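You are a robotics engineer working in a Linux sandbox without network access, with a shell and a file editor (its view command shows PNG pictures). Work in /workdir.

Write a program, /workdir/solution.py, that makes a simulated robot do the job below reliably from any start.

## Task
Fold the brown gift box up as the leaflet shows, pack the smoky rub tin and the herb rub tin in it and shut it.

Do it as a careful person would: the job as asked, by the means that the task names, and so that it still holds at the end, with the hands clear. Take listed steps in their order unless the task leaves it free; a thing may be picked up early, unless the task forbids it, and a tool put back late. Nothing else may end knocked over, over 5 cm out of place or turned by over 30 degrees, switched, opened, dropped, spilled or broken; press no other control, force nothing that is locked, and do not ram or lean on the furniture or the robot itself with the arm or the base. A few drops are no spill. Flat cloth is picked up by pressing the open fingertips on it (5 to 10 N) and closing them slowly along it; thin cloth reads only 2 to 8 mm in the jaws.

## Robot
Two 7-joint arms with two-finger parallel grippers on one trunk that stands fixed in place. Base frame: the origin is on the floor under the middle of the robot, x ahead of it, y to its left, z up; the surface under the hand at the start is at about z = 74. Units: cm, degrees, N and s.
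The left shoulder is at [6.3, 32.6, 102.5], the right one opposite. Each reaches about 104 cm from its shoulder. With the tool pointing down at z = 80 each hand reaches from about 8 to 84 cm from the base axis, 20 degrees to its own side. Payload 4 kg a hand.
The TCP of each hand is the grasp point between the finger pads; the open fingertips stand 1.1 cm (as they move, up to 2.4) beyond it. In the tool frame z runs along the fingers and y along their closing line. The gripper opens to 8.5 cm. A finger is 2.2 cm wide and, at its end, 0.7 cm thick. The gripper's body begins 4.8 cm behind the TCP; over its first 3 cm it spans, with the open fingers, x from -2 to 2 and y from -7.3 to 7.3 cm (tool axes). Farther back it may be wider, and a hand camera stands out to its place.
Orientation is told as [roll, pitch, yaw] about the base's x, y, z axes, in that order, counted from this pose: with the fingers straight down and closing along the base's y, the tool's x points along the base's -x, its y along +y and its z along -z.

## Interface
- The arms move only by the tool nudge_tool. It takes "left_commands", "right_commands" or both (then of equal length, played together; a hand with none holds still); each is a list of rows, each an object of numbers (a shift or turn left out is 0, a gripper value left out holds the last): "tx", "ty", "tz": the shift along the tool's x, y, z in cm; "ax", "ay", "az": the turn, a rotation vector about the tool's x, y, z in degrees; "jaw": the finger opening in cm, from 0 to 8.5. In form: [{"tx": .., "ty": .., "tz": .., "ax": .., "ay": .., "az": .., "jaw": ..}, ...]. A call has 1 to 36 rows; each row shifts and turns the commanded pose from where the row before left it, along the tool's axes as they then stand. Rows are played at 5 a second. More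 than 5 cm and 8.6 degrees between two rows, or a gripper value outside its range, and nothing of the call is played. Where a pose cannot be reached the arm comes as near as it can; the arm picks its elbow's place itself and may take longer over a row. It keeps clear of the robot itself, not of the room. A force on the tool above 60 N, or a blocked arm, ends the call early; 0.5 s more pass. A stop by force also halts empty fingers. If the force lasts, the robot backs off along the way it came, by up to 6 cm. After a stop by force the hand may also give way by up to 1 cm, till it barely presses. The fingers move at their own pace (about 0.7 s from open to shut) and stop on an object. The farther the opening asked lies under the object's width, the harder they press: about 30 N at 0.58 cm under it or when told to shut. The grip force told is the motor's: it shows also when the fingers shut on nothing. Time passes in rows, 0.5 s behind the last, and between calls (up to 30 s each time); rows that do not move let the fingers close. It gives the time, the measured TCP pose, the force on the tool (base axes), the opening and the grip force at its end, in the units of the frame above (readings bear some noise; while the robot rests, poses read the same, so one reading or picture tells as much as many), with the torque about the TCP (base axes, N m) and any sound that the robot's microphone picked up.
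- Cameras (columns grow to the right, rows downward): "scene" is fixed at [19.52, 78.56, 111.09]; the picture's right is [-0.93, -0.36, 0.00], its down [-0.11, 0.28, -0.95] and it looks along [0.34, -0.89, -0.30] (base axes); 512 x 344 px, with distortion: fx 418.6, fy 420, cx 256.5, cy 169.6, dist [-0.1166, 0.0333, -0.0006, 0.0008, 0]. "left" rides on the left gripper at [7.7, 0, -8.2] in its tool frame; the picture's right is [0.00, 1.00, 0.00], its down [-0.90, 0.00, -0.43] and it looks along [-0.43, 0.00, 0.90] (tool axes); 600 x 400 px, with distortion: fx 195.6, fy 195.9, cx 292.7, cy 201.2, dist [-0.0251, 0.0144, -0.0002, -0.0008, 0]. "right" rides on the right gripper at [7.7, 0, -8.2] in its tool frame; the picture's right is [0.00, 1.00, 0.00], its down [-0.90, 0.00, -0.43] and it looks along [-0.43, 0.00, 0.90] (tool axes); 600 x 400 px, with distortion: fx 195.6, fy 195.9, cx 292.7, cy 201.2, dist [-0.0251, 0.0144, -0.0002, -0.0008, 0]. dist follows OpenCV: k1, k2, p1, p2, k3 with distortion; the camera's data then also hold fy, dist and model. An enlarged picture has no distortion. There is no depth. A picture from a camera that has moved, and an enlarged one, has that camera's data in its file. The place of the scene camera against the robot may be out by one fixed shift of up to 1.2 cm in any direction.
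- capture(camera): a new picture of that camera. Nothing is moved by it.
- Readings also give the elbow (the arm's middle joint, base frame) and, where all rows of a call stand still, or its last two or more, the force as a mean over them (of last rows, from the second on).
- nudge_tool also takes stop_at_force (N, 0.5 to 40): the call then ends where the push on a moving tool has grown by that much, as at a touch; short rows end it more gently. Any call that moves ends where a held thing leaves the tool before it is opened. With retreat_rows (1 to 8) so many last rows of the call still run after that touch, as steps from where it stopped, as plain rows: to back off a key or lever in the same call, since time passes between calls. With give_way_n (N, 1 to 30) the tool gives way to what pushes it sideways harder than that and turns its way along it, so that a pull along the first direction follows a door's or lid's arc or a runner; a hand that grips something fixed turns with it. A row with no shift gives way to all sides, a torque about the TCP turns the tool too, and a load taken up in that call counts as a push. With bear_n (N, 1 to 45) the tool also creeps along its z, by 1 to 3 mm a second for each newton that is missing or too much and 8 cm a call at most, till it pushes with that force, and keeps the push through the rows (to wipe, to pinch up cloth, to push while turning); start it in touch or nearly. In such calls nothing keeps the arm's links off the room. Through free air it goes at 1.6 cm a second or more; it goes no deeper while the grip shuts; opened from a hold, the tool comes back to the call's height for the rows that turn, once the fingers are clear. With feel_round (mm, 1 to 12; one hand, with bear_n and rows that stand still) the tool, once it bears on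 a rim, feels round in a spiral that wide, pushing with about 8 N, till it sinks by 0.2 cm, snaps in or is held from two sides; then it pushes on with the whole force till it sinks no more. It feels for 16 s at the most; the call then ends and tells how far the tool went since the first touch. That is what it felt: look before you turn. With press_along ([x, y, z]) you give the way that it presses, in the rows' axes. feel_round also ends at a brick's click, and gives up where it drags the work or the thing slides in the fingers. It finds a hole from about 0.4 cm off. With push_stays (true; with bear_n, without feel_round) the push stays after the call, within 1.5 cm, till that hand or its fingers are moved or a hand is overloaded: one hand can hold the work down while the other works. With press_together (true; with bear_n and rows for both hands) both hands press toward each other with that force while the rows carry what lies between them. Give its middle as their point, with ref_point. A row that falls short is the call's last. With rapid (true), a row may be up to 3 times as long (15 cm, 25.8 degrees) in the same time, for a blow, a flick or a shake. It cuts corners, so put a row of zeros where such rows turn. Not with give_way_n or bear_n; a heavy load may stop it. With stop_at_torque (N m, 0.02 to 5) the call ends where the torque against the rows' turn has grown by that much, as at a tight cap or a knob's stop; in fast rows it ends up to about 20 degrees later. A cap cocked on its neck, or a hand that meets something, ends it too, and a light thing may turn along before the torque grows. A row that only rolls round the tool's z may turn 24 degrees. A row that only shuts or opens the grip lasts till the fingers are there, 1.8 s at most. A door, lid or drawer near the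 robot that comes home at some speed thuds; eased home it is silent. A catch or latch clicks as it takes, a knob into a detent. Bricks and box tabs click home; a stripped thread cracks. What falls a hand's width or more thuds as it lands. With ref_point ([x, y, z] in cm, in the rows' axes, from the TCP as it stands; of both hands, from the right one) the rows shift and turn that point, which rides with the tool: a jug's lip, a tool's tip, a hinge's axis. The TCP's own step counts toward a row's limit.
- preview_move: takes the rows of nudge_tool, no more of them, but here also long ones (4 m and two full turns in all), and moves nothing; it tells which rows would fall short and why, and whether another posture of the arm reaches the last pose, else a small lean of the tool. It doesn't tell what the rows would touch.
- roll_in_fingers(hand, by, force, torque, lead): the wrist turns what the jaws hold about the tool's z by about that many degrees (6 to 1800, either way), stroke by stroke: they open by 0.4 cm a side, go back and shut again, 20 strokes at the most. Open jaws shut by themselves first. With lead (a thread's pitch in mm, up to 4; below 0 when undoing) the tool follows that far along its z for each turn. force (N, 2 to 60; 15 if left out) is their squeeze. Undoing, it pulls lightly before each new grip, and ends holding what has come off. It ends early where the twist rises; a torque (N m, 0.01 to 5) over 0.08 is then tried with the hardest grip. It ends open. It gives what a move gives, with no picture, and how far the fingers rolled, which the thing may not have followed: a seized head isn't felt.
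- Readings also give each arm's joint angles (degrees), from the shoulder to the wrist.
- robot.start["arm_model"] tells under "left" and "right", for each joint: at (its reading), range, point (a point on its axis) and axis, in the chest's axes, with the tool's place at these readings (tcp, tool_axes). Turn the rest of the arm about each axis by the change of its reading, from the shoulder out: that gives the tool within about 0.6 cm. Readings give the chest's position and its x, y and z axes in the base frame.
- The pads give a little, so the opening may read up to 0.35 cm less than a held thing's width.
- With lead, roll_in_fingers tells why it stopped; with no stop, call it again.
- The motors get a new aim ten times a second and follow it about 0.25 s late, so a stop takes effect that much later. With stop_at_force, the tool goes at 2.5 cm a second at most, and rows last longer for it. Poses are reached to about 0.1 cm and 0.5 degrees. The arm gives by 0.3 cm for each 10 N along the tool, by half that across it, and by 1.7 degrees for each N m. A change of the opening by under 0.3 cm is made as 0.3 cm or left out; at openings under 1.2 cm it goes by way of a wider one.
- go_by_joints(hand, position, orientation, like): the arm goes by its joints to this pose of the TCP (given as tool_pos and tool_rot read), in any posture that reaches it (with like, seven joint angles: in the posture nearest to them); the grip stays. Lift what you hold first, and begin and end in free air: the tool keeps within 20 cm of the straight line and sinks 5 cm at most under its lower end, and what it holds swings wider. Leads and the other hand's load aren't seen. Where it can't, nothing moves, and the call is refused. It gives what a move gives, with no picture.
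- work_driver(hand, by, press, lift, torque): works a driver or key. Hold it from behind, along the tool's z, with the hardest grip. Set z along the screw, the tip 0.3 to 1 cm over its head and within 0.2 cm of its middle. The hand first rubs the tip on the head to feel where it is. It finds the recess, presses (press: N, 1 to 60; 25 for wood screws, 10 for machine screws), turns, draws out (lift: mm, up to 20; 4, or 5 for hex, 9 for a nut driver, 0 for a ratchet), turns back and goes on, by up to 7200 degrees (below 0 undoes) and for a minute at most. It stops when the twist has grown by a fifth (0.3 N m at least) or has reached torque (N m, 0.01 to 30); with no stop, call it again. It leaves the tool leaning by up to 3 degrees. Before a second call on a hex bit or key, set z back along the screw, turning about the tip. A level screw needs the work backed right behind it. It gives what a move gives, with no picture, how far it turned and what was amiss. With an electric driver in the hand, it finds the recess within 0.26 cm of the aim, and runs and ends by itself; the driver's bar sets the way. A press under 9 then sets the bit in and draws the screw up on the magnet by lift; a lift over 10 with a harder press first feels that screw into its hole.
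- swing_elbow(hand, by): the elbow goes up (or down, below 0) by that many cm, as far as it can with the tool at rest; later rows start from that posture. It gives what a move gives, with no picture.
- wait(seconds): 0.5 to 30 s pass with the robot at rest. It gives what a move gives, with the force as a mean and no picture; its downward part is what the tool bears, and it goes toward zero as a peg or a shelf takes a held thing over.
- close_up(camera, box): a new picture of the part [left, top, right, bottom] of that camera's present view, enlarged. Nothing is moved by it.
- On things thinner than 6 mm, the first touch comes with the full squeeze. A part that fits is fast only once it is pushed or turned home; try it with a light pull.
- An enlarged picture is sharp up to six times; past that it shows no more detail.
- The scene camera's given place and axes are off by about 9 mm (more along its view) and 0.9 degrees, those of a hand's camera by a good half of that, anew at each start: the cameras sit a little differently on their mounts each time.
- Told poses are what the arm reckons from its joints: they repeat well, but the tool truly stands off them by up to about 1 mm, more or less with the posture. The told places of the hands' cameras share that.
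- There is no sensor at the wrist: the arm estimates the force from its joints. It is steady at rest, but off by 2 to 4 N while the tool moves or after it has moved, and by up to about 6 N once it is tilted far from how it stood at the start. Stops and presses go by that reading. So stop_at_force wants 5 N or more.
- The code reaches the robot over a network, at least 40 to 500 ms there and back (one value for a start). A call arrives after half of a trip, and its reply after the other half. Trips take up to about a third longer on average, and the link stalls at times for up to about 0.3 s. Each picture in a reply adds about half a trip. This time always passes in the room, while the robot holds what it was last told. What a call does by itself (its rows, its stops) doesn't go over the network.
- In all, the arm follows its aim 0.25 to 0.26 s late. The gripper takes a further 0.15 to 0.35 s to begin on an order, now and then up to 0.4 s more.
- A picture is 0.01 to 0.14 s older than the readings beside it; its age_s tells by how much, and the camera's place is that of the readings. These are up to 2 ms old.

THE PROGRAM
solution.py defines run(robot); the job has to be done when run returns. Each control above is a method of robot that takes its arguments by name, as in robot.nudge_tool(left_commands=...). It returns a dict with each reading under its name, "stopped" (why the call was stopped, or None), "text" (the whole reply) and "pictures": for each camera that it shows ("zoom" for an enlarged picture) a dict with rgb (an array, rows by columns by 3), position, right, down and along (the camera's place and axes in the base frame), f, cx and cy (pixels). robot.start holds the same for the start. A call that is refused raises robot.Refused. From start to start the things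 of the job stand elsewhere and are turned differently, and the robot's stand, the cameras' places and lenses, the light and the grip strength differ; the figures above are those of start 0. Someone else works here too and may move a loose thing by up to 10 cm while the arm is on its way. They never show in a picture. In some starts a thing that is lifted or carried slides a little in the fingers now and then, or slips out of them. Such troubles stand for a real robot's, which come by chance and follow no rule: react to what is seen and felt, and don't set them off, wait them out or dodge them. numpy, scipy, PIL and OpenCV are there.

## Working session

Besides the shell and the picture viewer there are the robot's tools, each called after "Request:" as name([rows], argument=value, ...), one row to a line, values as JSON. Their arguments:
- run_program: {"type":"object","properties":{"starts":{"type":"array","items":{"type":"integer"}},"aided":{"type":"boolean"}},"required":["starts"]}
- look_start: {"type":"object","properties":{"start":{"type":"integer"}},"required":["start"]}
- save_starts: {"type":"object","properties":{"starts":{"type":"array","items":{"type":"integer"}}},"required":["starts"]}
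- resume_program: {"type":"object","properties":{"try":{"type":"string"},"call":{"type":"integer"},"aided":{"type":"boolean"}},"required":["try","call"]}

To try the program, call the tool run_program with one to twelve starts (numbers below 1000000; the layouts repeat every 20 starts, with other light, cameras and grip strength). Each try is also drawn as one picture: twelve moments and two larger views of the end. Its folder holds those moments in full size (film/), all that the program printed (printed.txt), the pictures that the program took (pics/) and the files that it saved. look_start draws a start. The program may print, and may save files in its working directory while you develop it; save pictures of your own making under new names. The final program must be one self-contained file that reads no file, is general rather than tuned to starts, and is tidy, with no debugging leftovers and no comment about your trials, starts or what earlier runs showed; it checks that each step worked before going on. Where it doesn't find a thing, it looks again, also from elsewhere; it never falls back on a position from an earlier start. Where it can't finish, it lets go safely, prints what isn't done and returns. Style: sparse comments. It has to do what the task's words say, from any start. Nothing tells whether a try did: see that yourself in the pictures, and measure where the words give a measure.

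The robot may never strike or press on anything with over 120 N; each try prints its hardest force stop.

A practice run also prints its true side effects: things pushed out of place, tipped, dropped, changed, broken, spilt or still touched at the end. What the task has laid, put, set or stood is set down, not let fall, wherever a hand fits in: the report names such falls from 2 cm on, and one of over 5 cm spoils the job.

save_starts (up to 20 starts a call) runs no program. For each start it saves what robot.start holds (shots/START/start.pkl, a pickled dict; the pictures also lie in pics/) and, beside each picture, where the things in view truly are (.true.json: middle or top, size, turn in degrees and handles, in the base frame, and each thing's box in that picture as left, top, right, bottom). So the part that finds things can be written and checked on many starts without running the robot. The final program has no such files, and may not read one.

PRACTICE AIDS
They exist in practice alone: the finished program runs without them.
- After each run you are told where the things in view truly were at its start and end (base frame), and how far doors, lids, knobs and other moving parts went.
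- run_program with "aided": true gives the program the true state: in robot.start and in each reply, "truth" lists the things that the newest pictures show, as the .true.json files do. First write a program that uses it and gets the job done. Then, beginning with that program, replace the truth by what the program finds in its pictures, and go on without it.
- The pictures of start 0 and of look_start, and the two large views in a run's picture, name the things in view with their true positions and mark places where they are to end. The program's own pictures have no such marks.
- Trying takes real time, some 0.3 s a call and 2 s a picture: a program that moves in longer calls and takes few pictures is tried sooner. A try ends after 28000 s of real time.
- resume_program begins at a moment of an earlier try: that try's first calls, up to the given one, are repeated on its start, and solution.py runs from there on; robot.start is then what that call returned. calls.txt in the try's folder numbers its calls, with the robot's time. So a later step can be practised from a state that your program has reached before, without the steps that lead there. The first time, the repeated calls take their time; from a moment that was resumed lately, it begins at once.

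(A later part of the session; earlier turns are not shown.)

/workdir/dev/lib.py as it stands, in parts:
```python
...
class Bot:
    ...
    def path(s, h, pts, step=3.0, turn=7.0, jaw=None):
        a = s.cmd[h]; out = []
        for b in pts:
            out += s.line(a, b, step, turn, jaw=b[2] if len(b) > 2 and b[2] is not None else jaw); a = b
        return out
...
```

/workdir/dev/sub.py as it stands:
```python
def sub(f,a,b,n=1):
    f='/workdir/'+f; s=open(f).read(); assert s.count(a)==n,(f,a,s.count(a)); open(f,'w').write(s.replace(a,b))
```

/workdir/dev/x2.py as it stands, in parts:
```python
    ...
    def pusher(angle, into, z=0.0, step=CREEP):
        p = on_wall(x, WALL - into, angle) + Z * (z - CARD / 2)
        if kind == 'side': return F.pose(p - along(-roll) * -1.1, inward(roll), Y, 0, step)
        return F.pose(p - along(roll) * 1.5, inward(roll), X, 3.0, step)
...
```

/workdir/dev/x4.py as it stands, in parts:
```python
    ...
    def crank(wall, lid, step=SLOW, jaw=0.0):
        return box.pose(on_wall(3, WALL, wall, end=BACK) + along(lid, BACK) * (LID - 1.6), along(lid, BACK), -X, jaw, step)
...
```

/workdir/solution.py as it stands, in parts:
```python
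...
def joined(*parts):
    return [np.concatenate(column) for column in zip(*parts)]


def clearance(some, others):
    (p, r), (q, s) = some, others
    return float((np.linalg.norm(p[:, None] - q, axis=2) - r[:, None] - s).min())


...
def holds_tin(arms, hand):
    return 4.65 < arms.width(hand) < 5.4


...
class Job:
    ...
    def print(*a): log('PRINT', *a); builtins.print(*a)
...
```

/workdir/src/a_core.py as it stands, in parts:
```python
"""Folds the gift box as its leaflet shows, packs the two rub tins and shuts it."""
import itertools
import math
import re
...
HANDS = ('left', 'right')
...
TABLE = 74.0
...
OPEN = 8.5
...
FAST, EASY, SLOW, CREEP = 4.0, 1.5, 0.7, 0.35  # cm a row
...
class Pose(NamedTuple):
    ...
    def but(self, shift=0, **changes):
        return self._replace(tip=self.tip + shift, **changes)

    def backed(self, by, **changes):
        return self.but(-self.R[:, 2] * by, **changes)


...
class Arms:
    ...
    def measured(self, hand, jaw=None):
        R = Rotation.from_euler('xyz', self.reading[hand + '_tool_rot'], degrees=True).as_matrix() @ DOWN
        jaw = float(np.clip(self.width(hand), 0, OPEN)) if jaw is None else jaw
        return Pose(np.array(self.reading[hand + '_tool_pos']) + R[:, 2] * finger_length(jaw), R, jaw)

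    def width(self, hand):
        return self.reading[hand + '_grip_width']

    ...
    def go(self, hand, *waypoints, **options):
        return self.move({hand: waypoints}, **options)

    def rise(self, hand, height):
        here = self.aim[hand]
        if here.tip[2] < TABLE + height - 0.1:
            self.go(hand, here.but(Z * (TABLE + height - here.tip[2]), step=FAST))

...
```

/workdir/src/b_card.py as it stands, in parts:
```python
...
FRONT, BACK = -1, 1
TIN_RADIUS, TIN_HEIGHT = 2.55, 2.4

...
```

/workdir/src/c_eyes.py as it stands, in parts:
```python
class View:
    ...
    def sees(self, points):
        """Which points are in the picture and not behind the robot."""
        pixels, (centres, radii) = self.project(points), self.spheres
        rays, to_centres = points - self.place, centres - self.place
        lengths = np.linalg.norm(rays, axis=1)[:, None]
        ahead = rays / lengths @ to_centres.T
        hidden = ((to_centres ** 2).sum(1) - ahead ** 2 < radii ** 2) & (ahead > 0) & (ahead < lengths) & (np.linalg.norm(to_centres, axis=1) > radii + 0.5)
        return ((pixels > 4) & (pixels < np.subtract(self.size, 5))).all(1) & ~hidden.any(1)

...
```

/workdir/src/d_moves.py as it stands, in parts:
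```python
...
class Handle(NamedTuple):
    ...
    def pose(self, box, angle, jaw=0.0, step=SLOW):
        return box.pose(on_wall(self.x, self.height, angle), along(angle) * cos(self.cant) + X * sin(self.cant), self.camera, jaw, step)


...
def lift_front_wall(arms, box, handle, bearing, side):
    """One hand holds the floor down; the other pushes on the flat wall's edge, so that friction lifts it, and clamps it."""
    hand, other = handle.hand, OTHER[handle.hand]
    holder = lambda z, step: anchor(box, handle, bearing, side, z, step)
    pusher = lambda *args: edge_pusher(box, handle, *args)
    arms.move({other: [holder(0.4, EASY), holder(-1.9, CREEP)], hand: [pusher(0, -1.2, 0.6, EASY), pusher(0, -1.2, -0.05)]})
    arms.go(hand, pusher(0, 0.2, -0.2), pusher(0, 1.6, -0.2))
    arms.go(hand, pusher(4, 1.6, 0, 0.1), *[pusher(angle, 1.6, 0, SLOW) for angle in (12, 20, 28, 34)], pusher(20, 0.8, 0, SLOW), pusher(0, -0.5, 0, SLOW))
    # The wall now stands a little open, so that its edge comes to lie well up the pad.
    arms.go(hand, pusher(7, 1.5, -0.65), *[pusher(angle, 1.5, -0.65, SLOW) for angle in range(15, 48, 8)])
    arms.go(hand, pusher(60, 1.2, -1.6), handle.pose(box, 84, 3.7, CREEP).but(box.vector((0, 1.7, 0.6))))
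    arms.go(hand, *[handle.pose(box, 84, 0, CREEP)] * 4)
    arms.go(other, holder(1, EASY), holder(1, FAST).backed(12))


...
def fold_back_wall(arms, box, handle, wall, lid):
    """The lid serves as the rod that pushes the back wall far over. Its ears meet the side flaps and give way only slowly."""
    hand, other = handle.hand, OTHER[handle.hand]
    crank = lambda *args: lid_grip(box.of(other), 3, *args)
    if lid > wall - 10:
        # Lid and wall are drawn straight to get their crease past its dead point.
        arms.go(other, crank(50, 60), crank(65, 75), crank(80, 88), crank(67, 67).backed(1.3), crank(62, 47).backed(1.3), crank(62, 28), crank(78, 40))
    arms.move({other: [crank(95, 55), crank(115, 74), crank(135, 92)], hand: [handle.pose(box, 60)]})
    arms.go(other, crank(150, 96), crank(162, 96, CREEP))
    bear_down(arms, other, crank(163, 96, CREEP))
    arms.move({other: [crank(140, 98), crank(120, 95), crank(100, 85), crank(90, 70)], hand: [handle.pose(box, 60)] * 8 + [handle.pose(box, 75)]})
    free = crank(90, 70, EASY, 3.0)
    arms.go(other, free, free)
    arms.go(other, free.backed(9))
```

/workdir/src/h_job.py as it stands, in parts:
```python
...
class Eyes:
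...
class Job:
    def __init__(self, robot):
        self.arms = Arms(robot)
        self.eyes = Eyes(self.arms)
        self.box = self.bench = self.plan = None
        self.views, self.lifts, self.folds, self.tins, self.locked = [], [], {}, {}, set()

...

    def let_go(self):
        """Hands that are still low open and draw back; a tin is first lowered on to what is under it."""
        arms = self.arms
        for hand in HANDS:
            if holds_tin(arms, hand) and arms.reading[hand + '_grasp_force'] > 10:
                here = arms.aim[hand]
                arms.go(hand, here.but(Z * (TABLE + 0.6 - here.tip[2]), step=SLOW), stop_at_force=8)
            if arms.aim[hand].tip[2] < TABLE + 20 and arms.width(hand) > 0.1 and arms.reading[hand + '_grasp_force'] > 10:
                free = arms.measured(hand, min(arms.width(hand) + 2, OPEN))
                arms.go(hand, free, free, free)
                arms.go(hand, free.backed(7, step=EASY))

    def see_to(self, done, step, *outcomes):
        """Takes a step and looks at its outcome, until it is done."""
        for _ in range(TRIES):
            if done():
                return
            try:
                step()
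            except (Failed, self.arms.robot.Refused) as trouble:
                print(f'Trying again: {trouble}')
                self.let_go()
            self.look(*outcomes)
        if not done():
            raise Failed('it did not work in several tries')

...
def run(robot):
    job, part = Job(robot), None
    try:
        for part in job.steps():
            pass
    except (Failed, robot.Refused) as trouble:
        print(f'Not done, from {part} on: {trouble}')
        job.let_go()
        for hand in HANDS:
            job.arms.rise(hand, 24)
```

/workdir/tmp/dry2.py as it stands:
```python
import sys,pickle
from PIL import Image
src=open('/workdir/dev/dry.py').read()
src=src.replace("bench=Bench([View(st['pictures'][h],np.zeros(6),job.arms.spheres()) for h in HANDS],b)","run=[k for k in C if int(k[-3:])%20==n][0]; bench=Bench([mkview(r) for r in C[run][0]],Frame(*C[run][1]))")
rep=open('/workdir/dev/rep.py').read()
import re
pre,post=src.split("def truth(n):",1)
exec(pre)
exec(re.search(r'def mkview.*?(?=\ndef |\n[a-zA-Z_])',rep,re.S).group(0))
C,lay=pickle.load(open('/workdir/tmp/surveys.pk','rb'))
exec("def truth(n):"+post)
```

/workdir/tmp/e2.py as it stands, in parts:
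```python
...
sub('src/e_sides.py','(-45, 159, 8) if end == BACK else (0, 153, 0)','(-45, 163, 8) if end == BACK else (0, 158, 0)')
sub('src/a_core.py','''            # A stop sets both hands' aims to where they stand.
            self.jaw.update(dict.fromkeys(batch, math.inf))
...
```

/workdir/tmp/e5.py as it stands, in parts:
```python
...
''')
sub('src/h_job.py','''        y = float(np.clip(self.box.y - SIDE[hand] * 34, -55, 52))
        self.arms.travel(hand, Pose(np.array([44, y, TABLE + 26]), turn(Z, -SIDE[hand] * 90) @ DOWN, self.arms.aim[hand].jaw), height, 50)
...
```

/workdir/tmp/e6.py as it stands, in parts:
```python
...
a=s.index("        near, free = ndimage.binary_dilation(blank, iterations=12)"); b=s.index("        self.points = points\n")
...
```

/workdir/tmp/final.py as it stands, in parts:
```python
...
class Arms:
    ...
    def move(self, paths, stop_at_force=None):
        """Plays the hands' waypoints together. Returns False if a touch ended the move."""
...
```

```bash
cd /workdir && python3 - <<'E'
import sys; sys.path.insert(0,'dev')
from sub import sub
sub('src/a_core.py','import itertools\n','import contextlib\nimport itertools\n')
f='src/h_job.py'
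sub(f,'''    def let_go(self):
        """Hands that are still low open and draw back; a tin is first lowered on to what is under it."""
        arms = self.arms
        for hand in HANDS:
            if holds_tin(arms, hand) and arms.reading[hand + '_grasp_force'] > 10:
                here = arms.aim[hand]
                arms.go(hand, here.but(Z * (TABLE + 0.6 - here.tip[2]), step=SLOW), stop_at_force=8)
            if arms.aim[hand].tip[2] < TABLE + 20 and arms.width(hand) > 0.1 and arms.reading[hand + '_grasp_force'] > 10:
                free = arms.measured(hand, min(arms.width(hand) + 2, OPEN))
                arms.go(hand, free, free, free)
                arms.go(hand, free.backed(7, step=EASY))
''','''    def release(self, hand):
        """A hand that is still low opens and draws back; a tin is first lowered on to what is under it."""
        arms, here = self.arms, self.arms.aim[hand]
        if holds_tin(arms, hand) and arms.reading[hand + '_grasp_force'] > 10:
            arms.go(hand, here.but(Z * (TABLE + 0.6 - here.tip[2]), step=SLOW), stop_at_force=8)
        if arms.aim[hand].tip[2] < TABLE + 20 and arms.width(hand) > 0.1 and arms.reading[hand + '_grasp_force'] > 10:
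            free = arms.measured(hand, min(arms.width(hand) + 2, OPEN))
            arms.go(hand, free, free, free)
            arms.go(hand, free.backed(7, step=EASY))

    def let_go(self):
        for hand in HANDS:
            with contextlib.suppress(*self.troubles):
                self.release(hand)
''')
sub(f,'''            except (Failed, self.arms.robot.Refused) as trouble:
                print(f'Trying''','''            except self.troubles as trouble:
                print(f'Trying''')
sub(f,'''        self.eyes = Eyes(self.arms)
''','''        self.eyes = Eyes(self.arms)
        self.troubles = Failed, robot.Refused
''')
sub(f,'''    except (Failed, robot.Refused) as trouble:
        print(f'Not done, from {part} on: {trouble}')
        job.let_go()
        for hand in HANDS:
            job.arms.rise(hand, 24)
''','''    except job.troubles as trouble:
        print(f'Not done, from {part} on: {trouble}')
        job.let_go()
        for hand in HANDS:
            with contextlib.suppress(*job.troubles):
                job.arms.rise(hand, 24)
''')
E
cat src/*.py > solution.py; python3 -m py_compile solution.py && python3 -m pyflakes solution.py; OMP_NUM_THREADS=1 python3 tmp/dry2.py 3; awk 'length>150' solution.py | wc -l; grep -n "^def run" solution.py; ls src
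```

```text
3 825s sw9 ('r', [44, -4], [48, -2], [46, -21], 'r') 
4
1602:def run(robot):
a_core.py
b_card.py
c_eyes.py
d_moves.py
e_sides.py
f_lid.py
g_plan.py
h_job.py
python3.13: No module named pyflakes
```

```bash
cd /workdir && awk 'length>150 {print FILENAME": "FNR": "length}' src/*.py; python3 - <<'E'
import ast,re,collections
s=open('solution.py').read(); t=ast.parse(s)
names=collections.Counter(re.findall(r'[A-Za-z_]\w*',s))
defs=[n.name for n in ast.walk(t) if isinstance(n,(ast.FunctionDef,ast.ClassDef))]
glob_=[x.id for n in t.body if isinstance(n,ast.Assign) for g in n.targets for x in ast.walk(g) if isinstance(x,ast.Name)]
print('unused',[d for d in defs+glob_ if names[d]<2])
print('dups',[k for k,v in collections.Counter([n.name for n in t.body if isinstance(n,(ast.FunctionDef,ast.ClassDef))]+glob_).items() if v>1])
for f in ast.walk(t):
    if isinstance(f,ast.FunctionDef):
        loads={x.id for x in ast.walk(f) if isinstance(x,ast.Name) and isinstance(x.ctx,ast.Load)}
        st={x.id for x in ast.walk(f) if isinstance(x,ast.Name) and isinstance(x.ctx,ast.Store)}|{a.arg for a in f.args.args}
        u=st-loads-{'_','self'}
        if u: print(f.name,u)
E
grep -n "#" solution.py; grep -n "open(\|import " solution.py
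```

```text
src/c_eyes.py: 36: 156
src/d_moves.py: 58: 155
src/d_moves.py: 134: 151
src/g_plan.py: 89: 151
unused ['TIN_RADIUS']
dups []
23:FAST, EASY, SLOW, CREEP = 4.0, 1.5, 0.7, 0.35  # cm a row
258:            # A stop sets both hands' aims to where they stand; falling short sets only that hand's.
314:# The blank, in its own frame.
711:    # The wall now stands a little open, so that its edge comes to lie well up the pad.
785:        # Lid and wall are drawn straight to get their crease past its dead point.
1062:BEHIND_EARS = grid((-24, 11), (25, 18), 1, 0).reshape(-1, 3)  # where the hands pass low
1495:        # A back wall that leans in jams its ear on the side flap. Till an ear props it up, the holding hand leans on it.
2:import contextlib
3:import itertools
4:import math
5:import re
6:from typing import NamedTuple
8:import cv2
9:import numpy as np
10:from scipy import ndimage, optimize, spatial
11:from scipy.spatial.transform import Rotation
```

```bash
cd /workdir && python3 - <<'E'
import sys; sys.path.insert(0,'dev')
from sub import sub
sub('src/b_card.py','TIN_RADIUS, TIN_HEIGHT = 2.55, 2.4','TIN_HEIGHT = 2.4')
sub('src/c_eyes.py','''        hidden = ((to_centres ** 2).sum(1) - ahead ** 2 < radii ** 2) & (ahead > 0) & (ahead < lengths) & (np.linalg.norm(to_centres, axis=1) > radii + 0.5)
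''','''        distances = np.linalg.norm(to_centres, axis=1)
        hidden = (distances ** 2 - ahead ** 2 < radii ** 2) & (ahead > 0) & (ahead < lengths) & (distances > radii + 0.5)
''')
sub('src/d_moves.py','''    arms.go(hand, pusher(4, 1.6, 0, 0.1), *[pusher(angle, 1.6, 0, SLOW) for angle in (12, 20, 28, 34)], pusher(20, 0.8, 0, SLOW), pusher(0, -0.5, 0, SLOW))
''','''    arms.go(hand, pusher(4, 1.6, 0, 0.1), *[pusher(angle, 1.6, 0, SLOW) for angle in (12, 20, 28, 34)],
            pusher(20, 0.8, 0, SLOW), pusher(0, -0.5, 0, SLOW))
''')
sub('src/d_moves.py','''    arms.move({other: [crank(140, 98), crank(120, 95), crank(100, 85), crank(90, 70)], hand: [handle.pose(box, 60)] * 8 + [handle.pose(box, 75)]})
''','''    arms.move({other: [crank(140, 98), crank(120, 95), crank(100, 85), crank(90, 70)],
               hand: [handle.pose(box, 60)] * 8 + [handle.pose(box, 75)]})
''') if False else None
E
sed -n 134,135p src/d_moves.py; sed -n 89p src/g_plan.py; grep -n TIN_RADIUS dev/*.py | head -3
```

```text
        # Lid and wall are drawn straight to get their crease past its dead point.
        arms.go(other, crank(50, 60), crank(65, 75), crank(80, 88), crank(67, 67).backed(1.3), crank(62, 47).backed(1.3), crank(62, 28), crank(78, 40))
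                    arm_gap = min(arm_gap, clearance(other.spheres(q), joined(arm, fingers)), clearance(spheres, arm), 8 + clearance(spheres, fingers))
```

```bash
cd /workdir && python3 - <<'E'
import sys; sys.path.insert(0,'dev')
from sub import sub
sub('src/d_moves.py','''crank(80, 88), crank(67, 67).backed(1.3), crank(62, 47).backed(1.3), crank(62, 28), crank(78, 40))
''','''crank(80, 88), crank(67, 67).backed(1.3), crank(62, 47).backed(1.3),
                crank(62, 28), crank(78, 40))
''')
sub('src/g_plan.py','''joined(arm, fingers)), clearance(spheres, arm), 8 + clearance(spheres, fingers))
''','''joined(arm, fingers)),
                                  clearance(spheres, arm), 8 + clearance(spheres, fingers))
''')
E
cat src/*.py > solution.py; python3 -m py_compile solution.py; rm -rf __pycache__; OMP_NUM_THREADS=1 python3 tmp/b3.py | head -4; md5sum solution.py; cp solution.py tmp/v048.py
```

```text
120 l 30 [44  4] [48 -2] [ 46 -21] r {'s': [59, 32], 'h': [59, -27]}  3s
140 l 30 [44  4] [48 -2] [ 46 -21] r {'s': [59, 32], 'h': [43, -44]}  3s
121 l 30 [46  6] [48 -2] [ 46 -21] r {'s': [59, 31], 'h': [59, -31]}  4s
141 l 30 [46  6] [48 -2] [ 46 -21] r {'s': [59, 31], 'h': [59, -32]}  4s
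0f3a94ca5d5ddc3108c7aae92ad999db  solution.py
```

Request:
run_program(starts=[200,201,202,203,204,206,207,208,209,210,211,213])

```text
start 200: the program ran to its end; ended at 923 s after 380 calls; force stops 0; side effects: none; picture: runs/048_start200/film.png
truly, at the start (base frame, cm): brown gift box middle [44.9, 11.0, 74.1], turned -150.0 degrees; smoky rub tin middle [43.3, 28.3, 75.2], turned 111.0 degrees; brown gift box inside top [45.1, 10.7, 74.3], turned -150.0 degrees; herb rub tin middle [43.3, -27.6, 75.2], turned -75.0 degrees; brown gift box right lid wing middle [44.8, -7.1, 74.1], turned to 0.0 degrees (shut 90.0, open 0.0); brown gift box right back ear middle [39.9, -0.8, 74.1], turned to 0.0 degrees (shut 90.0, open 0.0); brown gift box lid middle [52.7, -2.5, 74.1], turned to -0.0 degrees (shut 90.0, open 0.0); brown gift box tuck flap middle [56.4, -8.9, 74.1], turned to -0.0 degrees (shut 90.0, open 0.0); brown gift box back wall middle [48.9, 4.2, 74.1], turned to -0.0 degrees (shut 90.0, open 0.0); brown gift box right outer wall middle [35.3, 5.5, 74.1], turned to -0.0 degrees (shut 90.0, open 0.0); brown gift box left front ear middle [49.9, 22.9, 74.1], turned to -0.0 degrees (shut 90.0, open 0.0); brown gift box right wall top middle [32.6, 3.9, 74.1], turned to -0.0 degrees (shut 90.0, open 0.0); brown gift box left lid wing middle [60.7, 2.0, 74.1], turned to 0.0 degrees (shut 90.0, open 0.0); brown gift box right inner wall middle [30.0, 2.4, 74.1], turned to -0.0 degrees (shut 90.0, open 0.0); brown gift box front wall middle [41.0, 17.9, 74.1], turned to 0.0 degrees (shut 90.0, open 0.0); brown gift box left back ear middle [57.7, 9.4, 74.1], turned to 0.0 degrees (shut 90.0, open 0.0)
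truly, at the end (base frame, cm): brown gift box right wall top middle [51.7, -25.9, 79.7], turned to 83.1 degrees (shut 90.0, open 0.0); brown gift box right lid wing middle [51.1, -25.3, 77.4], turned to 89.4 degrees (shut 90.0, open 0.0); brown gift box right outer wall middle [51.9, -26.1, 76.9], turned to 89.5 degrees (shut 90.0, open 0.0); brown gift box right inner wall middle [51.4, -25.6, 77.1], turned to 96.1 degrees (shut 90.0, open 0.0); brown gift box lid middle [45.8, -20.4, 79.4], turned to 91.3 degrees (shut 90.0, open 0.0); brown gift box front wall middle [42.3, -24.3, 76.9], turned to 89.3 degrees (shut 90.0, open 0.0); brown gift box tuck flap middle [42.5, -24.1, 76.8], turned to 88.2 degrees (shut 90.0, open 0.0); brown gift box left wall top middle [39.9, -15.0, 79.7], turned to 85.1 degrees (shut 90.0, open 0.0); brown gift box left lid wing middle [40.5, -15.5, 77.4], turned to 89.3 degrees (shut 90.0, open 0.0); brown gift box back wall middle [49.2, -16.7, 76.9], turned to 91.1 degrees (shut 90.0, open 0.0); brown gift box left outer wall middle [39.6, -14.8, 76.9], turned to 89.5 degrees (shut 90.0, open 0.0); brown gift box left inner wall middle [40.2, -15.3, 77.0], turned to 94.2 degrees (shut 90.0, open 0.0); gift box leaflet middle [87.5, 0.6, 87.3], turned -93.0 degrees
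truly, parts that move: brown gift box right lid wing turns from 90 (shut) to 0 (open) degrees: 0 at the start, 0 to 172 on the way, 89.4 at the end; brown gift box right back ear turns from 90 (shut) to 0 (open) degrees: 0 at the start, -78.8 to 162.9 on the way, 89.5 at the end; brown gift box lid turns from 90 (shut) to 0 (open) degrees: -0 at the start, -65.6 to 91.3 on the way, 91.3 at the end; brown gift box tuck flap turns from 90 (shut) to 0 (open) degrees: -0 at the start, -5.5 to 113.3 on the way, 88.2 at the end; brown gift box back wall turns from 90 (shut) to 0 (open) degrees: -0 at the start, -0 to 164.1 on the way, 91.1 at the end; brown gift box right outer wall turns from 90 (shut) to 0 (open) degrees: -0 at the start, -0 to 89.9 on the way, 89.5 at the end; brown gift box left front ear turns from 90 (shut) to 0 (open) degrees: -0 at the start, -0 to 163 on the way, 89.4 at the end; brown gift box right wall top turns from 90 (shut) to 0 (open) degrees: -0 at the start, -0 to 94.8 on the way, 83.1 at the end

start 201: the program ran to its end; ended at 970 s after 383 calls; force stops 0; side effects: none; picture: runs/048_start201/film.png
truly, at the start (base frame, cm): brown gift box middle [50.9, 0.1, 74.1], turned -139.0 degrees; smoky rub tin middle [49.8, 33.4, 75.2], turned -150.0 degrees; brown gift box inside top [51.1, -0.2, 74.3], turned -139.0 degrees; herb rub tin middle [55.4, -31.5, 75.2], turned -103.0 degrees; brown gift box right inner wall middle [38.0, -11.3, 74.1], turned to -0.0 degrees (shut 90.0, open 0.0); brown gift box right back ear middle [48.3, -12.5, 74.1], turned to 0.0 degrees (shut 90.0, open 0.0); brown gift box right wall top middle [40.2, -9.3, 74.1], turned to -0.0 degrees (shut 90.0, open 0.0); brown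 gift box right outer wall middle [42.6, -7.2, 74.1], turned to -0.0 degrees (shut 90.0, open 0.0); brown gift box right lid wing middle [54.4, -17.8, 74.1], turned to 0.0 degrees (shut 90.0, open 0.0); brown gift box left front ear middle [53.4, 12.7, 74.1], turned to -0.0 degrees (shut 90.0, open 0.0); brown gift box front wall middle [45.7, 6.0, 74.1], turned to 0.0 degrees (shut 90.0, open 0.0); brown gift box right front ear middle [38.1, -0.8, 74.1], turned to -0.0 degrees (shut 90.0, open 0.0); brown gift box back wall middle [56.1, -5.8, 74.1], turned to -0.0 degrees (shut 90.0, open 0.0); brown gift box lid middle [61.2, -11.6, 74.1], turned to -0.0 degrees (shut 90.0, open 0.0); brown gift box left outer wall middle [59.2, 7.4, 74.1], turned to -0.0 degrees (shut 90.0, open 0.0); brown gift box left wall top middle [61.5, 9.5, 74.1], turned to -0.0 degrees (shut 90.0, open 0.0)
truly, at the end (base frame, cm): brown gift box right wall top middle [51.7, -26.1, 79.7], turned to 81.4 degrees (shut 90.0, open 0.0); brown gift box right lid wing middle [51.2, -25.5, 77.4], turned to 88.9 degrees (shut 90.0, open 0.0); brown gift box right inner wall middle [51.4, -25.8, 77.1], turned to 97.8 degrees (shut 90.0, open 0.0); brown gift box right outer wall middle [51.9, -26.3, 76.9], turned to 89.6 degrees (shut 90.0, open 0.0); brown gift box lid middle [45.8, -20.6, 79.4], turned to 91.5 degrees (shut 90.0, open 0.0); brown gift box front wall middle [42.3, -24.4, 76.9], turned to 89.3 degrees (shut 90.0, open 0.0); brown gift box tuck flap middle [42.5, -24.2, 76.8], turned to 88.0 degrees (shut 90.0, open 0.0); brown gift box left wall top middle [39.9, -15.1, 79.7], turned to 83.4 degrees (shut 90.0, open 0.0); brown gift box left lid wing middle [40.6, -15.6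, 77.4], turned to 89.3 degrees (shut 90.0, open 0.0); brown gift box back wall middle [49.3, -16.9, 76.9], turned to 91.2 degrees (shut 90.0, open 0.0); brown gift box left outer wall middle [39.7, -14.9, 76.9], turned to 89.5 degrees (shut 90.0, open 0.0); brown gift box left inner wall middle [40.2, -15.4, 77.1], turned to 95.8 degrees (shut 90.0, open 0.0); gift box leaflet middle [88.8, -4.0, 87.3], turned -91.0 degrees
truly, parts that move: brown gift box right inner wall turns from 90 (shut) to 0 (open) degrees: -0 at the start, -0 to 109.8 on the way, 97.8 at the end; brown gift box right back ear turns from 90 (shut) to 0 (open) degrees: 0 at the start, -78.8 to 157.3 on the way, 89.5 at the end; brown gift box right wall top turns from 90 (shut) to 0 (open) degrees: -0 at the start, -0 to 94.4 on the way, 81.4 at the end; brown gift box right outer wall turns from 90 (shut) to 0 (open) degrees: -0 at the start, -0 to 90.6 on the way, 89.6 at the end; brown gift box right lid wing turns from 90 (shut) to 0 (open) degrees: 0 at the start, 0 to 171.3 on the way, 88.9 at the end; brown gift box left front ear turns from 90 (shut) to 0 (open) degrees: -0 at the start, -0.1 to 161.5 on the way, 89.4 at the end; brown gift box front wall turns from 90 (shut) to 0 (open) degrees: 0 at the start, 0 to 123.5 on the way, 89.3 at the end; brown gift box right front ear turns from 90 (shut) to 0 (open) degrees: -0 at the start, -0.1 to 160.9 on the way, 89.5 at the end

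start 202: the program ran to its end; ended at 1010 s after 398 calls; force stops 0; side effects: none; picture: runs/048_start202/film.png
truly, at the start (base frame, cm): brown gift box middle [44.8, -7.0, 74.1], turned -148.0 degrees; smoky rub tin middle [38.1, 10.9, 75.2], turned 70.0 degrees; brown gift box inside top [45.0, -7.3, 74.3], turned -148.0 degrees; herb rub tin middle [54.9, -48.1, 75.2], turned 149.0 degrees; brown gift box left front ear middle [49.3, 5.1, 74.1], turned to -0.0 degrees (shut 90.0, open 0.0); brown gift box front wall middle [40.6, -0.3, 74.1], turned to 0.0 degrees (shut 90.0, open 0.0); brown gift box left outer wall middle [54.2, -1.0, 74.1], turned to -0.0 degrees (shut 90.0, open 0.0); brown gift box left wall top middle [56.8, 0.6, 74.1], turned to -0.0 degrees (shut 90.0, open 0.0); brown gift box left inner wall middle [59.3, 2.2, 74.1], turned to -0.0 degrees (shut 90.0, open 0.0); brown gift box tuck flap middle [57.1, -26.4, 74.1], turned to -0.0 degrees (shut 90.0, open 0.0); brown gift box right front ear middle [32.0, -5.9, 74.1], turned to -0.0 degrees (shut 90.0, open 0.0); brown gift box left back ear middle [57.6, -8.1, 74.1], turned to 0.0 degrees (shut 90.0, open 0.0); brown gift box right lid wing middle [45.4, -25.1, 74.1], turned to 0.0 degrees (shut 90.0, open 0.0); brown gift box back wall middle [49.0, -13.7, 74.1], turned to -0.0 degrees (shut 90.0, open 0.0); brown gift box lid middle [53.2, -20.2, 74.1], turned to -0.0 degrees (shut 90.0, open 0.0); brown gift box right outer wall middle [35.4, -12.9, 74.1], turned to -0.0 degrees (shut 90.0, open 0.0)
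truly, at the end (base frame, cm): brown gift box right wall top middle [51.2, -26.4, 79.7], turned to 82.1 degrees (shut 90.0, open 0.0); brown gift box right front ear middle [49.1, -28.5, 76.8], turned to 89.4 degrees (shut 90.0, open 0.0); brown gift box right lid wing middle [50.6, -25.8, 77.4], turned to 89.7 degrees (shut 90.0, open 0.0); brown gift box right outer wall middle [51.4, -26.6, 76.9], turned to 89.5 degrees (shut 90.0, open 0.0); brown gift box right inner wall middle [50.9, -26.1, 77.1], turned to 97.1 degrees (shut 90.0, open 0.0); brown gift box lid middle [45.5, -20.7, 79.4], turned to 91.4 degrees (shut 90.0, open 0.0); brown gift box front wall middle [41.8, -24.4, 76.9], turned to 89.2 degrees (shut 90.0, open 0.0); brown gift box left wall top middle [39.8, -15.1, 79.7], turned to 83.1 degrees (shut 90.0, open 0.0); brown gift box tuck flap middle [42.0, -24.2, 76.8], turned to 88.1 degrees (shut 90.0, open 0.0); brown gift box left lid wing middle [40.4, -15.6, 77.4], turned to 88.9 degrees (shut 90.0, open 0.0); brown gift box back wall middle [49.0, -17.1, 76.9], turned to 91.3 degrees (shut 90.0, open 0.0); brown gift box left outer wall middle [39.5, -14.9, 76.9], turned to 89.5 degrees (shut 90.0, open 0.0); brown gift box left inner wall middle [40.0, -15.4, 77.1], turned to 96.1 degrees (shut 90.0, open 0.0)
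truly, parts that move: brown gift box left front ear turns from 90 (shut) to 0 (open) degrees: -0 at the start, -0.1 to 155.8 on the way, 89.4 at the end; brown gift box front wall turns from 90 (shut) to 0 (open) degrees: 0 at the start, 0 to 123.6 on the way, 89.2 at the end; brown gift box left outer wall turns from 90 (shut) to 0 (open) degrees: -0 at the start, -0 to 90.5 on the way, 89.5 at the end; brown gift box left wall top turns from 90 (shut) to 0 (open) degrees: -0 at the start, -0 to 99 on the way, 83.1 at the end; brown gift box left inner wall turns from 90 (shut) to 0 (open) degrees: -0 at the start, -0 to 106 on the way, 96.1 at the end; brown gift box tuck flap turns from 90 (shut) to 0 (open) degrees: -0 at the start, -4.7 to 112.8 on the way, 88.1 at the end; brown gift box right front ear turns from 90 (shut) to 0 (open) degrees: -0 at the start, -0 to 156.7 on the way, 89.4 at the end; brown gift box left back ear turns from 90 (shut) to 0 (open) degrees: 0 at the start, -78.8 to 160.5 on the way, 89.5 at the end
Trying again: the smoky rub tin is not where it was

start 203: the program ran to its end; ended at 918 s after 397 calls; force stops 0; side effects: none; picture: runs/048_start203/film.png
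truly, at the start (base frame, cm): brown gift box middle [51.8, -11.8, 74.1], turned -30.0 degrees; smoky rub tin middle [45.5, 13.6, 75.2], turned -177.0 degrees; brown gift box inside top [52.0, -11.5, 74.3], turned -30.0 degrees; herb rub tin middle [37.7, -21.0, 75.2], turned 6.0 degrees; brown gift box front wall middle [47.8, -18.6, 74.1], turned to 0.0 degrees (shut 90.0, open 0.0); brown gift box right front ear middle [56.7, -23.6, 74.1], turned to -0.0 degrees (shut 90.0, open 0.0); brown gift box left lid wing middle [51.7, 6.4, 74.1], turned to 0.0 degrees (shut 90.0, open 0.0); brown gift box tuck flap middle [63.3, 8.1, 74.1], turned to -0.0 degrees (shut 90.0, open 0.0); brown gift box left front ear middle [39.0, -13.4, 74.1], turned to -0.0 degrees (shut 90.0, open 0.0); brown gift box right outer wall middle [61.4, -17.4, 74.1], turned to -0.0 degrees (shut 90.0, open 0.0); brown gift box lid middle [59.6, 1.7, 74.1], turned to -0.0 degrees (shut 90.0, open 0.0); brown gift box left back ear middle [46.8, 0.0, 74.1], turned to 0.0 degrees (shut 90.0, open 0.0); brown gift box right wall top middle [64.0, -18.9, 74.1], turned to -0.0 degrees (shut 90.0, open 0.0); brown gift box right inner wall middle [66.6, -20.4, 74.1], turned to -0.0 degrees (shut 90.0, open 0.0); brown gift box left outer wall middle [42.2, -6.2, 74.1], turned to -0.0 degrees (shut 90.0, open 0.0); brown gift box back wall middle [55.7, -5.0, 74.1], turned to -0.0 degrees (shut 90.0, open 0.0)
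truly, at the end (base frame, cm): brown gift box middle [45.9, -21.3, 74.1], turned -42.0 degrees; brown gift box right wall top middle [51.9, -26.6, 79.7], turned to 83.0 degrees (shut 90.0, open 0.0); brown gift box right lid wing middle [51.3, -26.1, 77.4], turned to 89.2 degrees (shut 90.0, open 0.0); brown gift box right outer wall middle [52.1, -26.9, 76.9], turned to 89.5 degrees (shut 90.0, open 0.0); brown gift box right inner wall middle [51.6, -26.4, 77.1], turned to 96.2 degrees (shut 90.0, open 0.0); brown gift box lid middle [45.9, -21.2, 79.4], turned to 91.3 degrees (shut 90.0, open 0.0); brown gift box front wall middle [42.4, -25.1, 76.9], turned to 89.1 degrees (shut 90.0, open 0.0); brown gift box tuck flap middle [42.6, -24.9, 76.8], turned to 88.2 degrees (shut 90.0, open 0.0); brown gift box left wall top middle [40.0, -15.9, 79.7], turned to 81.6 degrees (shut 90.0, open 0.0); brown gift box left lid wing middle [40.6, -16.4, 77.4], turned to 88.9 degrees (shut 90.0, open 0.0); brown gift box back wall middle [49.3, -17.5, 76.9], turned to 91.3 degrees (shut 90.0, open 0.0); brown gift box left inner wall middle [40.2, -16.1, 77.1], turned to 97.5 degrees (shut 90.0, open 0.0); brown gift box left outer wall middle [39.7, -15.7, 76.9], turned to 89.5 degrees (shut 90.0, open 0.0); gift box leaflet middle [86.8, -7.7, 87.3], turned -93.0 degrees
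truly, parts that move: brown gift box front wall turns from 90 (shut) to 0 (open) degrees: 0 at the start, 0 to 123.4 on the way, 89.1 at the end; brown gift box right front ear turns from 90 (shut) to 0 (open) degrees: -0 at the start, -0.1 to 160 on the way, 89.4 at the end; brown gift box left lid wing turns from 90 (shut) to 0 (open) degrees: 0 at the start, 0 to 172 on the way, 88.9 at the end; brown gift box tuck flap turns from 90 (shut) to 0 (open) degrees: -0 at the start, -5.2 to 112.8 on the way, 88.2 at the end; brown gift box left front ear turns from 90 (shut) to 0 (open) degrees: -0 at the start, -0 to 156.6 on the way, 89.4 at the end; brown gift box right outer wall turns from 90 (shut) to 0 (open) degrees: -0 at the start, -0 to 90.7 on the way, 89.5 at the end; brown gift box lid turns from 90 (shut) to 0 (open) degrees: -0 at the start, -66 to 91.4 on the way, 91.3 at the end; brown gift box left back ear turns from 90 (shut) to 0 (open) degrees: 0 at the start, -78.8 to 158.7 on the way, 89.5 at the end
Trying again: the herb rub tin is not in the fingers

start 204: the program ran to its end; ended at 869 s after 360 calls; force stops 0; side effects: none; picture: runs/048_start204/film.png
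truly, at the start (base frame, cm): brown gift box middle [45.7, -3.9, 74.1], turned -39.0 degrees; smoky rub tin middle [49.5, 32.0, 75.2], turned -106.0 degrees; brown gift box inside top [46.0, -3.6, 74.3], turned -39.0 degrees; herb rub tin middle [33.5, -27.2, 75.2], turned 70.0 degrees; brown gift box left lid wing middle [48.6, 14.1, 74.1], turned to 0.0 degrees (shut 90.0, open 0.0); brown gift box tuck flap middle [60.3, 13.9, 74.1], turned to -0.0 degrees (shut 90.0, open 0.0); brown gift box lid middle [55.7, 8.2, 74.1], turned to -0.0 degrees (shut 90.0, open 0.0); brown gift box left back ear middle [42.8, 8.6, 74.1], turned to 0.0 degrees (shut 90.0, open 0.0); brown gift box right front ear middle [48.7, -16.4, 74.1], turned to -0.0 degrees (shut 90.0, open 0.0); brown gift box back wall middle [50.8, 2.2, 74.1], turned to -0.0 degrees (shut 90.0, open 0.0); brown gift box right wall top middle [56.7, -12.9, 74.1], turned to -0.0 degrees (shut 90.0, open 0.0); brown gift box right inner wall middle [59.0, -14.8, 74.1], turned to -0.0 degrees (shut 90.0, open 0.0); brown gift box right outer wall middle [54.3, -11.0, 74.1], turned to -0.0 degrees (shut 90.0, open 0.0); brown gift box right lid wing middle [62.8, 2.4, 74.1], turned to 0.0 degrees (shut 90.0, open 0.0); brown gift box left outer wall middle [37.2, 3.2, 74.1], turned to -0.0 degrees (shut 90.0, open 0.0); brown gift box front wall middle [40.7, -10.0, 74.1], turned to 0.0 degrees (shut 90.0, open 0.0)
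truly, at the end (base frame, cm): brown gift box right wall top middle [51.7, -26.3, 79.7], turned to 81.9 degrees (shut 90.0, open 0.0); brown gift box right lid wing middle [51.1, -25.7, 77.4], turned to 88.9 degrees (shut 90.0, open 0.0); brown gift box right inner wall middle [51.4, -26.0, 77.1], turned to 97.3 degrees (shut 90.0, open 0.0); brown gift box right outer wall middle [51.9, -26.5, 76.9], turned to 89.5 degrees (shut 90.0, open 0.0); brown gift box lid middle [45.8, -20.8, 79.4], turned to 91.3 degrees (shut 90.0, open 0.0); brown gift box front wall middle [42.3, -24.6, 76.9], turned to 89.1 degrees (shut 90.0, open 0.0); brown gift box tuck flap middle [42.5, -24.4, 76.8], turned to 88.2 degrees (shut 90.0, open 0.0); brown gift box left wall top middle [39.9, -15.3, 79.7], turned to 81.2 degrees (shut 90.0, open 0.0); brown gift box left lid wing middle [40.6, -15.8, 77.4], turned to 88.9 degrees (shut 90.0, open 0.0); brown gift box back wall middle [49.3, -17.1, 76.9], turned to 91.4 degrees (shut 90.0, open 0.0); brown gift box left inner wall middle [40.2, -15.6, 77.1], turned to 97.9 degrees (shut 90.0, open 0.0); brown gift box left outer wall middle [39.7, -15.1, 76.9], turned to 89.6 degrees (shut 90.0, open 0.0); gift box leaflet middle [82.0, 4.4, 87.3], turned -78.0 degrees
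truly, parts that move: brown gift box left lid wing turns from 90 (shut) to 0 (open) degrees: 0 at the start, 0 to 170.4 on the way, 88.9 at the end; brown gift box tuck flap turns from 90 (shut) to 0 (open) degrees: -0 at the start, -5 to 112.6 on the way, 88.2 at the end; brown gift box lid turns from 90 (shut) to 0 (open) degrees: -0 at the start, -66.7 to 91.3 on the way, 91.3 at the end; brown gift box left back ear turns from 90 (shut) to 0 (open) degrees: 0 at the start, -78.8 to 159.3 on the way, 89.5 at the end; brown gift box right front ear turns from 90 (shut) to 0 (open) degrees: -0 at the start, -0.1 to 155.2 on the way, 89.4 at the end; brown gift box back wall turns from 90 (shut) to 0 (open) degrees: -0 at the start, -0 to 163.7 on the way, 91.4 at the end; brown gift box right wall top turns from 90 (shut) to 0 (open) degrees: -0 at the start, -0 to 91.9 on the way, 81.9 at the end; brown gift box right inner wall turns from 90 (shut) to 0 (open) degrees: -0 at the start, -0 to 108.7 on the way, 97.3 at the end

start 206: the program ran to its end; ended at 868 s after 372 calls; force stops 0; side effects: none; picture: runs/048_start206/film.png
truly, at the start (base frame, cm): brown gift box middle [42.4, 0.7, 74.1], turned -156.0 degrees; smoky rub tin middle [29.0, 25.5, 75.2], turned -139.0 degrees; brown gift box inside top [42.6, 0.3, 74.3], turned -156.0 degrees; herb rub tin middle [28.9, -21.4, 75.2], turned -61.0 degrees; brown gift box tuck flap middle [52.0, -20.2, 74.1], turned to -0.0 degrees (shut 90.0, open 0.0); brown gift box lid middle [48.9, -13.5, 74.1], turned to -0.0 degrees (shut 90.0, open 0.0); brown gift box left lid wing middle [57.3, -9.8, 74.1], turned to 0.0 degrees (shut 90.0, open 0.0); brown gift box right lid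 wing middle [40.6, -17.4, 74.1], turned to 0.0 degrees (shut 90.0, open 0.0); brown gift box back wall middle [45.7, -6.5, 74.1], turned to -0.0 degrees (shut 90.0, open 0.0); brown gift box left back ear middle [55.0, -2.1, 74.1], turned to 0.0 degrees (shut 90.0, open 0.0); brown gift box right back ear middle [36.3, -10.6, 74.1], turned to 0.0 degrees (shut 90.0, open 0.0); gift box leaflet middle [77.5, -9.9, 87.3], turned -85.0 degrees; brown gift box left outer wall middle [52.6, 5.3, 74.1], turned to -0.0 degrees (shut 90.0, open 0.0); brown gift box left front ear middle [48.5, 12.0, 74.1], turned to -0.0 degrees (shut 90.0, open 0.0); brown gift box right outer wall middle [32.3, -3.9, 74.1], turned to -0.0 degrees (shut 90.0, open 0.0); brown gift box left wall top middle [55.4, 6.6, 74.1], turned to -0.0 degrees (shut 90.0, open 0.0)
truly, at the end (base frame, cm): brown gift box right wall top middle [51.6, -26.1, 79.7], turned to 81.9 degrees (shut 90.0, open 0.0); brown gift box right lid wing middle [51.1, -25.6, 77.4], turned to 88.9 degrees (shut 90.0, open 0.0); brown gift box right inner wall middle [51.4, -25.9, 77.1], turned to 97.3 degrees (shut 90.0, open 0.0); brown gift box right outer wall middle [51.9, -26.4, 76.9], turned to 89.5 degrees (shut 90.0, open 0.0); brown gift box lid middle [45.8, -20.6, 79.4], turned to 91.4 degrees (shut 90.0, open 0.0); brown gift box front wall middle [42.2, -24.5, 76.9], turned to 89.2 degrees (shut 90.0, open 0.0); brown gift box tuck flap middle [42.4, -24.3, 76.8], turned to 88.1 degrees (shut 90.0, open 0.0); brown gift box left wall top middle [39.9, -15.2, 79.7], turned to 82.3 degrees (shut 90.0, open 0.0); brown gift box left lid wing middle [40.5, -15.7, 77.4], turned to 88.9 degrees (shut 90.0,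 open 0.0); brown gift box back wall middle [49.2, -17.0, 76.9], turned to 91.3 degrees (shut 90.0, open 0.0); brown gift box left inner wall middle [40.2, -15.5, 77.1], turned to 96.9 degrees (shut 90.0, open 0.0); brown gift box left outer wall middle [39.7, -15.0, 76.9], turned to 89.5 degrees (shut 90.0, open 0.0); gift box leaflet middle [77.5, -9.9, 87.3], turned -85.0 degrees
truly, parts that move: brown gift box tuck flap turns from 90 (shut) to 0 (open) degrees: -0 at the start, -4.3 to 113.4 on the way, 88.1 at the end; brown gift box lid turns from 90 (shut) to 0 (open) degrees: -0 at the start, -66.7 to 91.4 on the way, 91.4 at the end; brown gift box left lid wing turns from 90 (shut) to 0 (open) degrees: 0 at the start, 0 to 167.8 on the way, 88.9 at the end; brown gift box right lid wing turns from 90 (shut) to 0 (open) degrees: 0 at the start, 0 to 172 on the way, 88.9 at the end; brown gift box back wall turns from 90 (shut) to 0 (open) degrees: -0 at the start, -0 to 164 on the way, 91.3 at the end; brown gift box left back ear turns from 90 (shut) to 0 (open) degrees: 0 at the start, -78.8 to 157.7 on the way, 89.5 at the end; brown gift box right back ear turns from 90 (shut) to 0 (open) degrees: 0 at the start, -78.8 to 155.9 on the way, 89.5 at the end; brown gift box left outer wall turns from 90 (shut) to 0 (open) degrees: -0 at the start, -0 to 90.5 on the way, 89.5 at the end

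start 207: the program ran to its end; ended at 906 s after 373 calls; force stops 0; side effects: none; picture: runs/048_start207/film.png
truly, at the start (base frame, cm): brown gift box middle [39.3, -10.9, 74.1], turned -114.0 degrees; smoky rub tin middle [55.3, 18.8, 75.2], turned -178.0 degrees; brown gift box inside top [39.7, -11.1, 74.3], turned -114.0 degrees; herb rub tin middle [40.3, -34.8, 75.2], turned 73.0 degrees; brown gift box right lid wing middle [49.9, -25.7, 74.1], turned to 0.0 degrees (shut 90.0, open 0.0); brown gift box right back ear middle [42.2, -23.4, 74.1], turned to 0.0 degrees (shut 90.0, open 0.0); brown gift box left inner wall middle [46.3, 4.8, 74.1], turned to -0.0 degrees (shut 90.0, open 0.0); brown gift box left wall top middle [45.0, 2.1, 74.1], turned to -0.0 degrees (shut 90.0, open 0.0); brown gift box right wall top middle [33.6, -23.9, 74.1], turned to -0.0 degrees (shut 90.0, open 0.0); brown gift box lid middle [53.6, -17.2, 74.1], turned to -0.0 degrees (shut 90.0, open 0.0); brown gift box right outer wall middle [34.8, -21.1, 74.1], turned to -0.0 degrees (shut 90.0, open 0.0); brown gift box right inner wall middle [32.3, -26.6, 74.1], turned to -0.0 degrees (shut 90.0, open 0.0); brown gift box back wall middle [46.5, -14.1, 74.1], turned to -0.0 degrees (shut 90.0, open 0.0); brown gift box left outer wall middle [43.8, -0.8, 74.1], turned to -0.0 degrees (shut 90.0, open 0.0); brown gift box left front ear middle [36.3, 1.6, 74.1], turned to -0.0 degrees (shut 90.0, open 0.0); brown gift box tuck flap middle [60.3, -20.2, 74.1], turned to -0.0 degrees (shut 90.0, open 0.0)
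truly, at the end (base frame, cm): brown gift box right wall top middle [51.2, -26.8, 79.7], turned to 82.3 degrees (shut 90.0, open 0.0); brown gift box right lid wing middle [50.6, -26.2, 77.4], turned to 88.9 degrees (shut 90.0, open 0.0); brown gift box right inner wall middle [50.9, -26.5, 77.1], turned to 96.9 degrees (shut 90.0, open 0.0); brown gift box right outer wall middle [51.4, -27.0, 76.9], turned to 89.5 degrees (shut 90.0, open 0.0); brown gift box lid middle [45.3, -21.3, 79.4], turned to 91.3 degrees (shut 90.0, open 0.0); brown gift box front wall middle [41.8, -25.1, 76.9], turned to 89.1 degrees (shut 90.0, open 0.0); brown gift box tuck flap middle [42.0, -24.9, 76.8], turned to 88.2 degrees (shut 90.0, open 0.0); brown gift box left wall top middle [39.4, -15.9, 79.7], turned to 81.9 degrees (shut 90.0, open 0.0); brown gift box left lid wing middle [40.0, -16.4, 77.4], turned to 88.9 degrees (shut 90.0, open 0.0); brown gift box back wall middle [48.7, -17.6, 76.9], turned to 91.4 degrees (shut 90.0, open 0.0); brown gift box left inner wall middle [39.7, -16.1, 77.1], turned to 97.3 degrees (shut 90.0, open 0.0); brown gift box left outer wall middle [39.1, -15.7, 76.9], turned to 89.5 degrees (shut 90.0, open 0.0); gift box leaflet middle [85.4, -12.3, 87.3], turned -105.0 degrees
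truly, parts that move: brown gift box right lid wing turns from 90 (shut) to 0 (open) degrees: 0 at the start, 0 to 172 on the way, 88.9 at the end; brown gift box right back ear turns from 90 (shut) to 0 (open) degrees: 0 at the start, -78.8 to 154.3 on the way, 89.5 at the end; brown gift box left inner wall turns from 90 (shut) to 0 (open) degrees: -0 at the start, -0 to 111.5 on the way, 97.3 at the end; brown gift box left wall top turns from 90 (shut) to 0 (open) degrees: -0 at the start, -0 to 99 on the way, 81.9 at the end; brown gift box right wall top turns from 90 (shut) to 0 (open) degrees: -0 at the start, -0 to 89.1 on the way, 82.3 at the end; brown gift box lid turns from 90 (shut) to 0 (open) degrees: -0 at the start, -66.9 to 91.3 on the way, 91.3 at the end; brown gift box right outer wall turns from 90 (shut) to 0 (open) degrees: -0 at the start, -0 to 90.4 on the way, 89.5 at the end; brown gift box right inner wall turns from 90 (shut) to 0 (open) degrees: -0 at the start, -0 to 111.2 on the way, 96.9 at the end

start 208: the program ran to its end; ended at 1006 s after 376 calls; force stops 0; side effects: none; picture: runs/048_start208/film.png
truly, at the start (base frame, cm): brown gift box middle [38.4, 4.8, 74.1], turned -27.0 degrees; smoky rub tin middle [33.9, 31.5, 75.2], turned -169.0 degrees; brown gift box inside top [38.6, 5.2, 74.3], turned -27.0 degrees; herb rub tin middle [27.4, -25.0, 75.2], turned -62.0 degrees; brown gift box right inner wall middle [53.7, -3.0, 74.1], turned to -0.0 degrees (shut 90.0, open 0.0); brown gift box right front ear middle [44.0, -6.7, 74.1], turned to -0.0 degrees (shut 90.0, open 0.0); brown gift box right wall top middle [51.1, -1.6, 74.1], turned to -0.0 degrees (shut 90.0, open 0.0);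 brown gift box right outer wall middle [48.3, -0.2, 74.1], turned to -0.0 degrees (shut 90.0, open 0.0); brown gift box right back ear middle [51.1, 7.1, 74.1], turned to 0.0 degrees (shut 90.0, open 0.0); brown gift box tuck flap middle [48.8, 25.3, 74.1], turned to -0.0 degrees (shut 90.0, open 0.0); brown gift box front wall middle [34.9, -2.2, 74.1], turned to 0.0 degrees (shut 90.0, open 0.0); brown gift box lid middle [45.5, 18.8, 74.1], turned to -0.0 degrees (shut 90.0, open 0.0); brown gift box left lid wing middle [37.3, 23.0, 74.1], turned to 0.0 degrees (shut 90.0, open 0.0); brown gift box right lid wing middle [53.7, 14.7, 74.1], turned to 0.0 degrees (shut 90.0, open 0.0); gift box leaflet middle [81.3, 4.5, 87.3], turned -97.0 degrees; brown gift box back wall middle [42.0, 11.9, 74.1], turned to -0.0 degrees (shut 90.0, open 0.0)
truly, at the end (base frame, cm): brown gift box right wall top middle [51.7, -26.1, 79.7], turned to 81.8 degrees (shut 90.0, open 0.0); brown gift box right lid wing middle [51.1, -25.5, 77.4], turned to 90.1 degrees (shut 90.0, open 0.0); brown gift box right inner wall middle [51.4, -25.8, 77.1], turned to 97.4 degrees (shut 90.0, open 0.0); brown gift box right outer wall middle [51.9, -26.3, 76.9], turned to 89.5 degrees (shut 90.0, open 0.0); brown gift box lid middle [45.7, -20.7, 79.4], turned to 91.5 degrees (shut 90.0, open 0.0); brown gift box front wall middle [42.2, -24.6, 76.9], turned to 89.3 degrees (shut 90.0, open 0.0); brown gift box tuck flap middle [42.4, -24.4, 76.8], turned to 88.0 degrees (shut 90.0, open 0.0); brown gift box left wall top middle [39.7, -15.4, 79.7], turned to 81.8 degrees (shut 90.0, open 0.0); brown gift box back wall middle [49.1, -16.9, 76.9], turned to 91.2 degrees (shut 90.0, open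 0.0); brown gift box left lid wing middle [40.4, -15.9, 77.4], turned to 89.5 degrees (shut 90.0, open 0.0); brown gift box left inner wall middle [40.0, -15.7, 77.1], turned to 97.4 degrees (shut 90.0, open 0.0); brown gift box left outer wall middle [39.5, -15.2, 76.9], turned to 89.5 degrees (shut 90.0, open 0.0); gift box leaflet middle [81.3, 4.5, 87.3], turned -97.0 degrees
truly, parts that move: brown gift box right inner wall turns from 90 (shut) to 0 (open) degrees: -0 at the start, -0 to 109.7 on the way, 97.4 at the end; brown gift box right front ear turns from 90 (shut) to 0 (open) degrees: -0 at the start, -0 to 155.8 on the way, 89.4 at the end; brown gift box right wall top turns from 90 (shut) to 0 (open) degrees: -0 at the start, -0 to 92.2 on the way, 81.8 at the end; brown gift box right outer wall turns from 90 (shut) to 0 (open) degrees: -0 at the start, -0 to 90.5 on the way, 89.5 at the end; brown gift box right back ear turns from 90 (shut) to 0 (open) degrees: 0 at the start, -78.8 to 156.9 on the way, 89.5 at the end; brown gift box tuck flap turns from 90 (shut) to 0 (open) degrees: -0 at the start, -4.8 to 112.5 on the way, 88 at the end; brown gift box front wall turns from 90 (shut) to 0 (open) degrees: 0 at the start, 0 to 123.7 on the way, 89.3 at the end; brown gift box lid turns from 90 (shut) to 0 (open) degrees: -0 at the start, -66.6 to 91.5 on the way, 91.5 at the end

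start 209: the program ran to its end; ended at 945 s after 359 calls; force stops 0; side effects: none; picture: runs/048_start209/film.png
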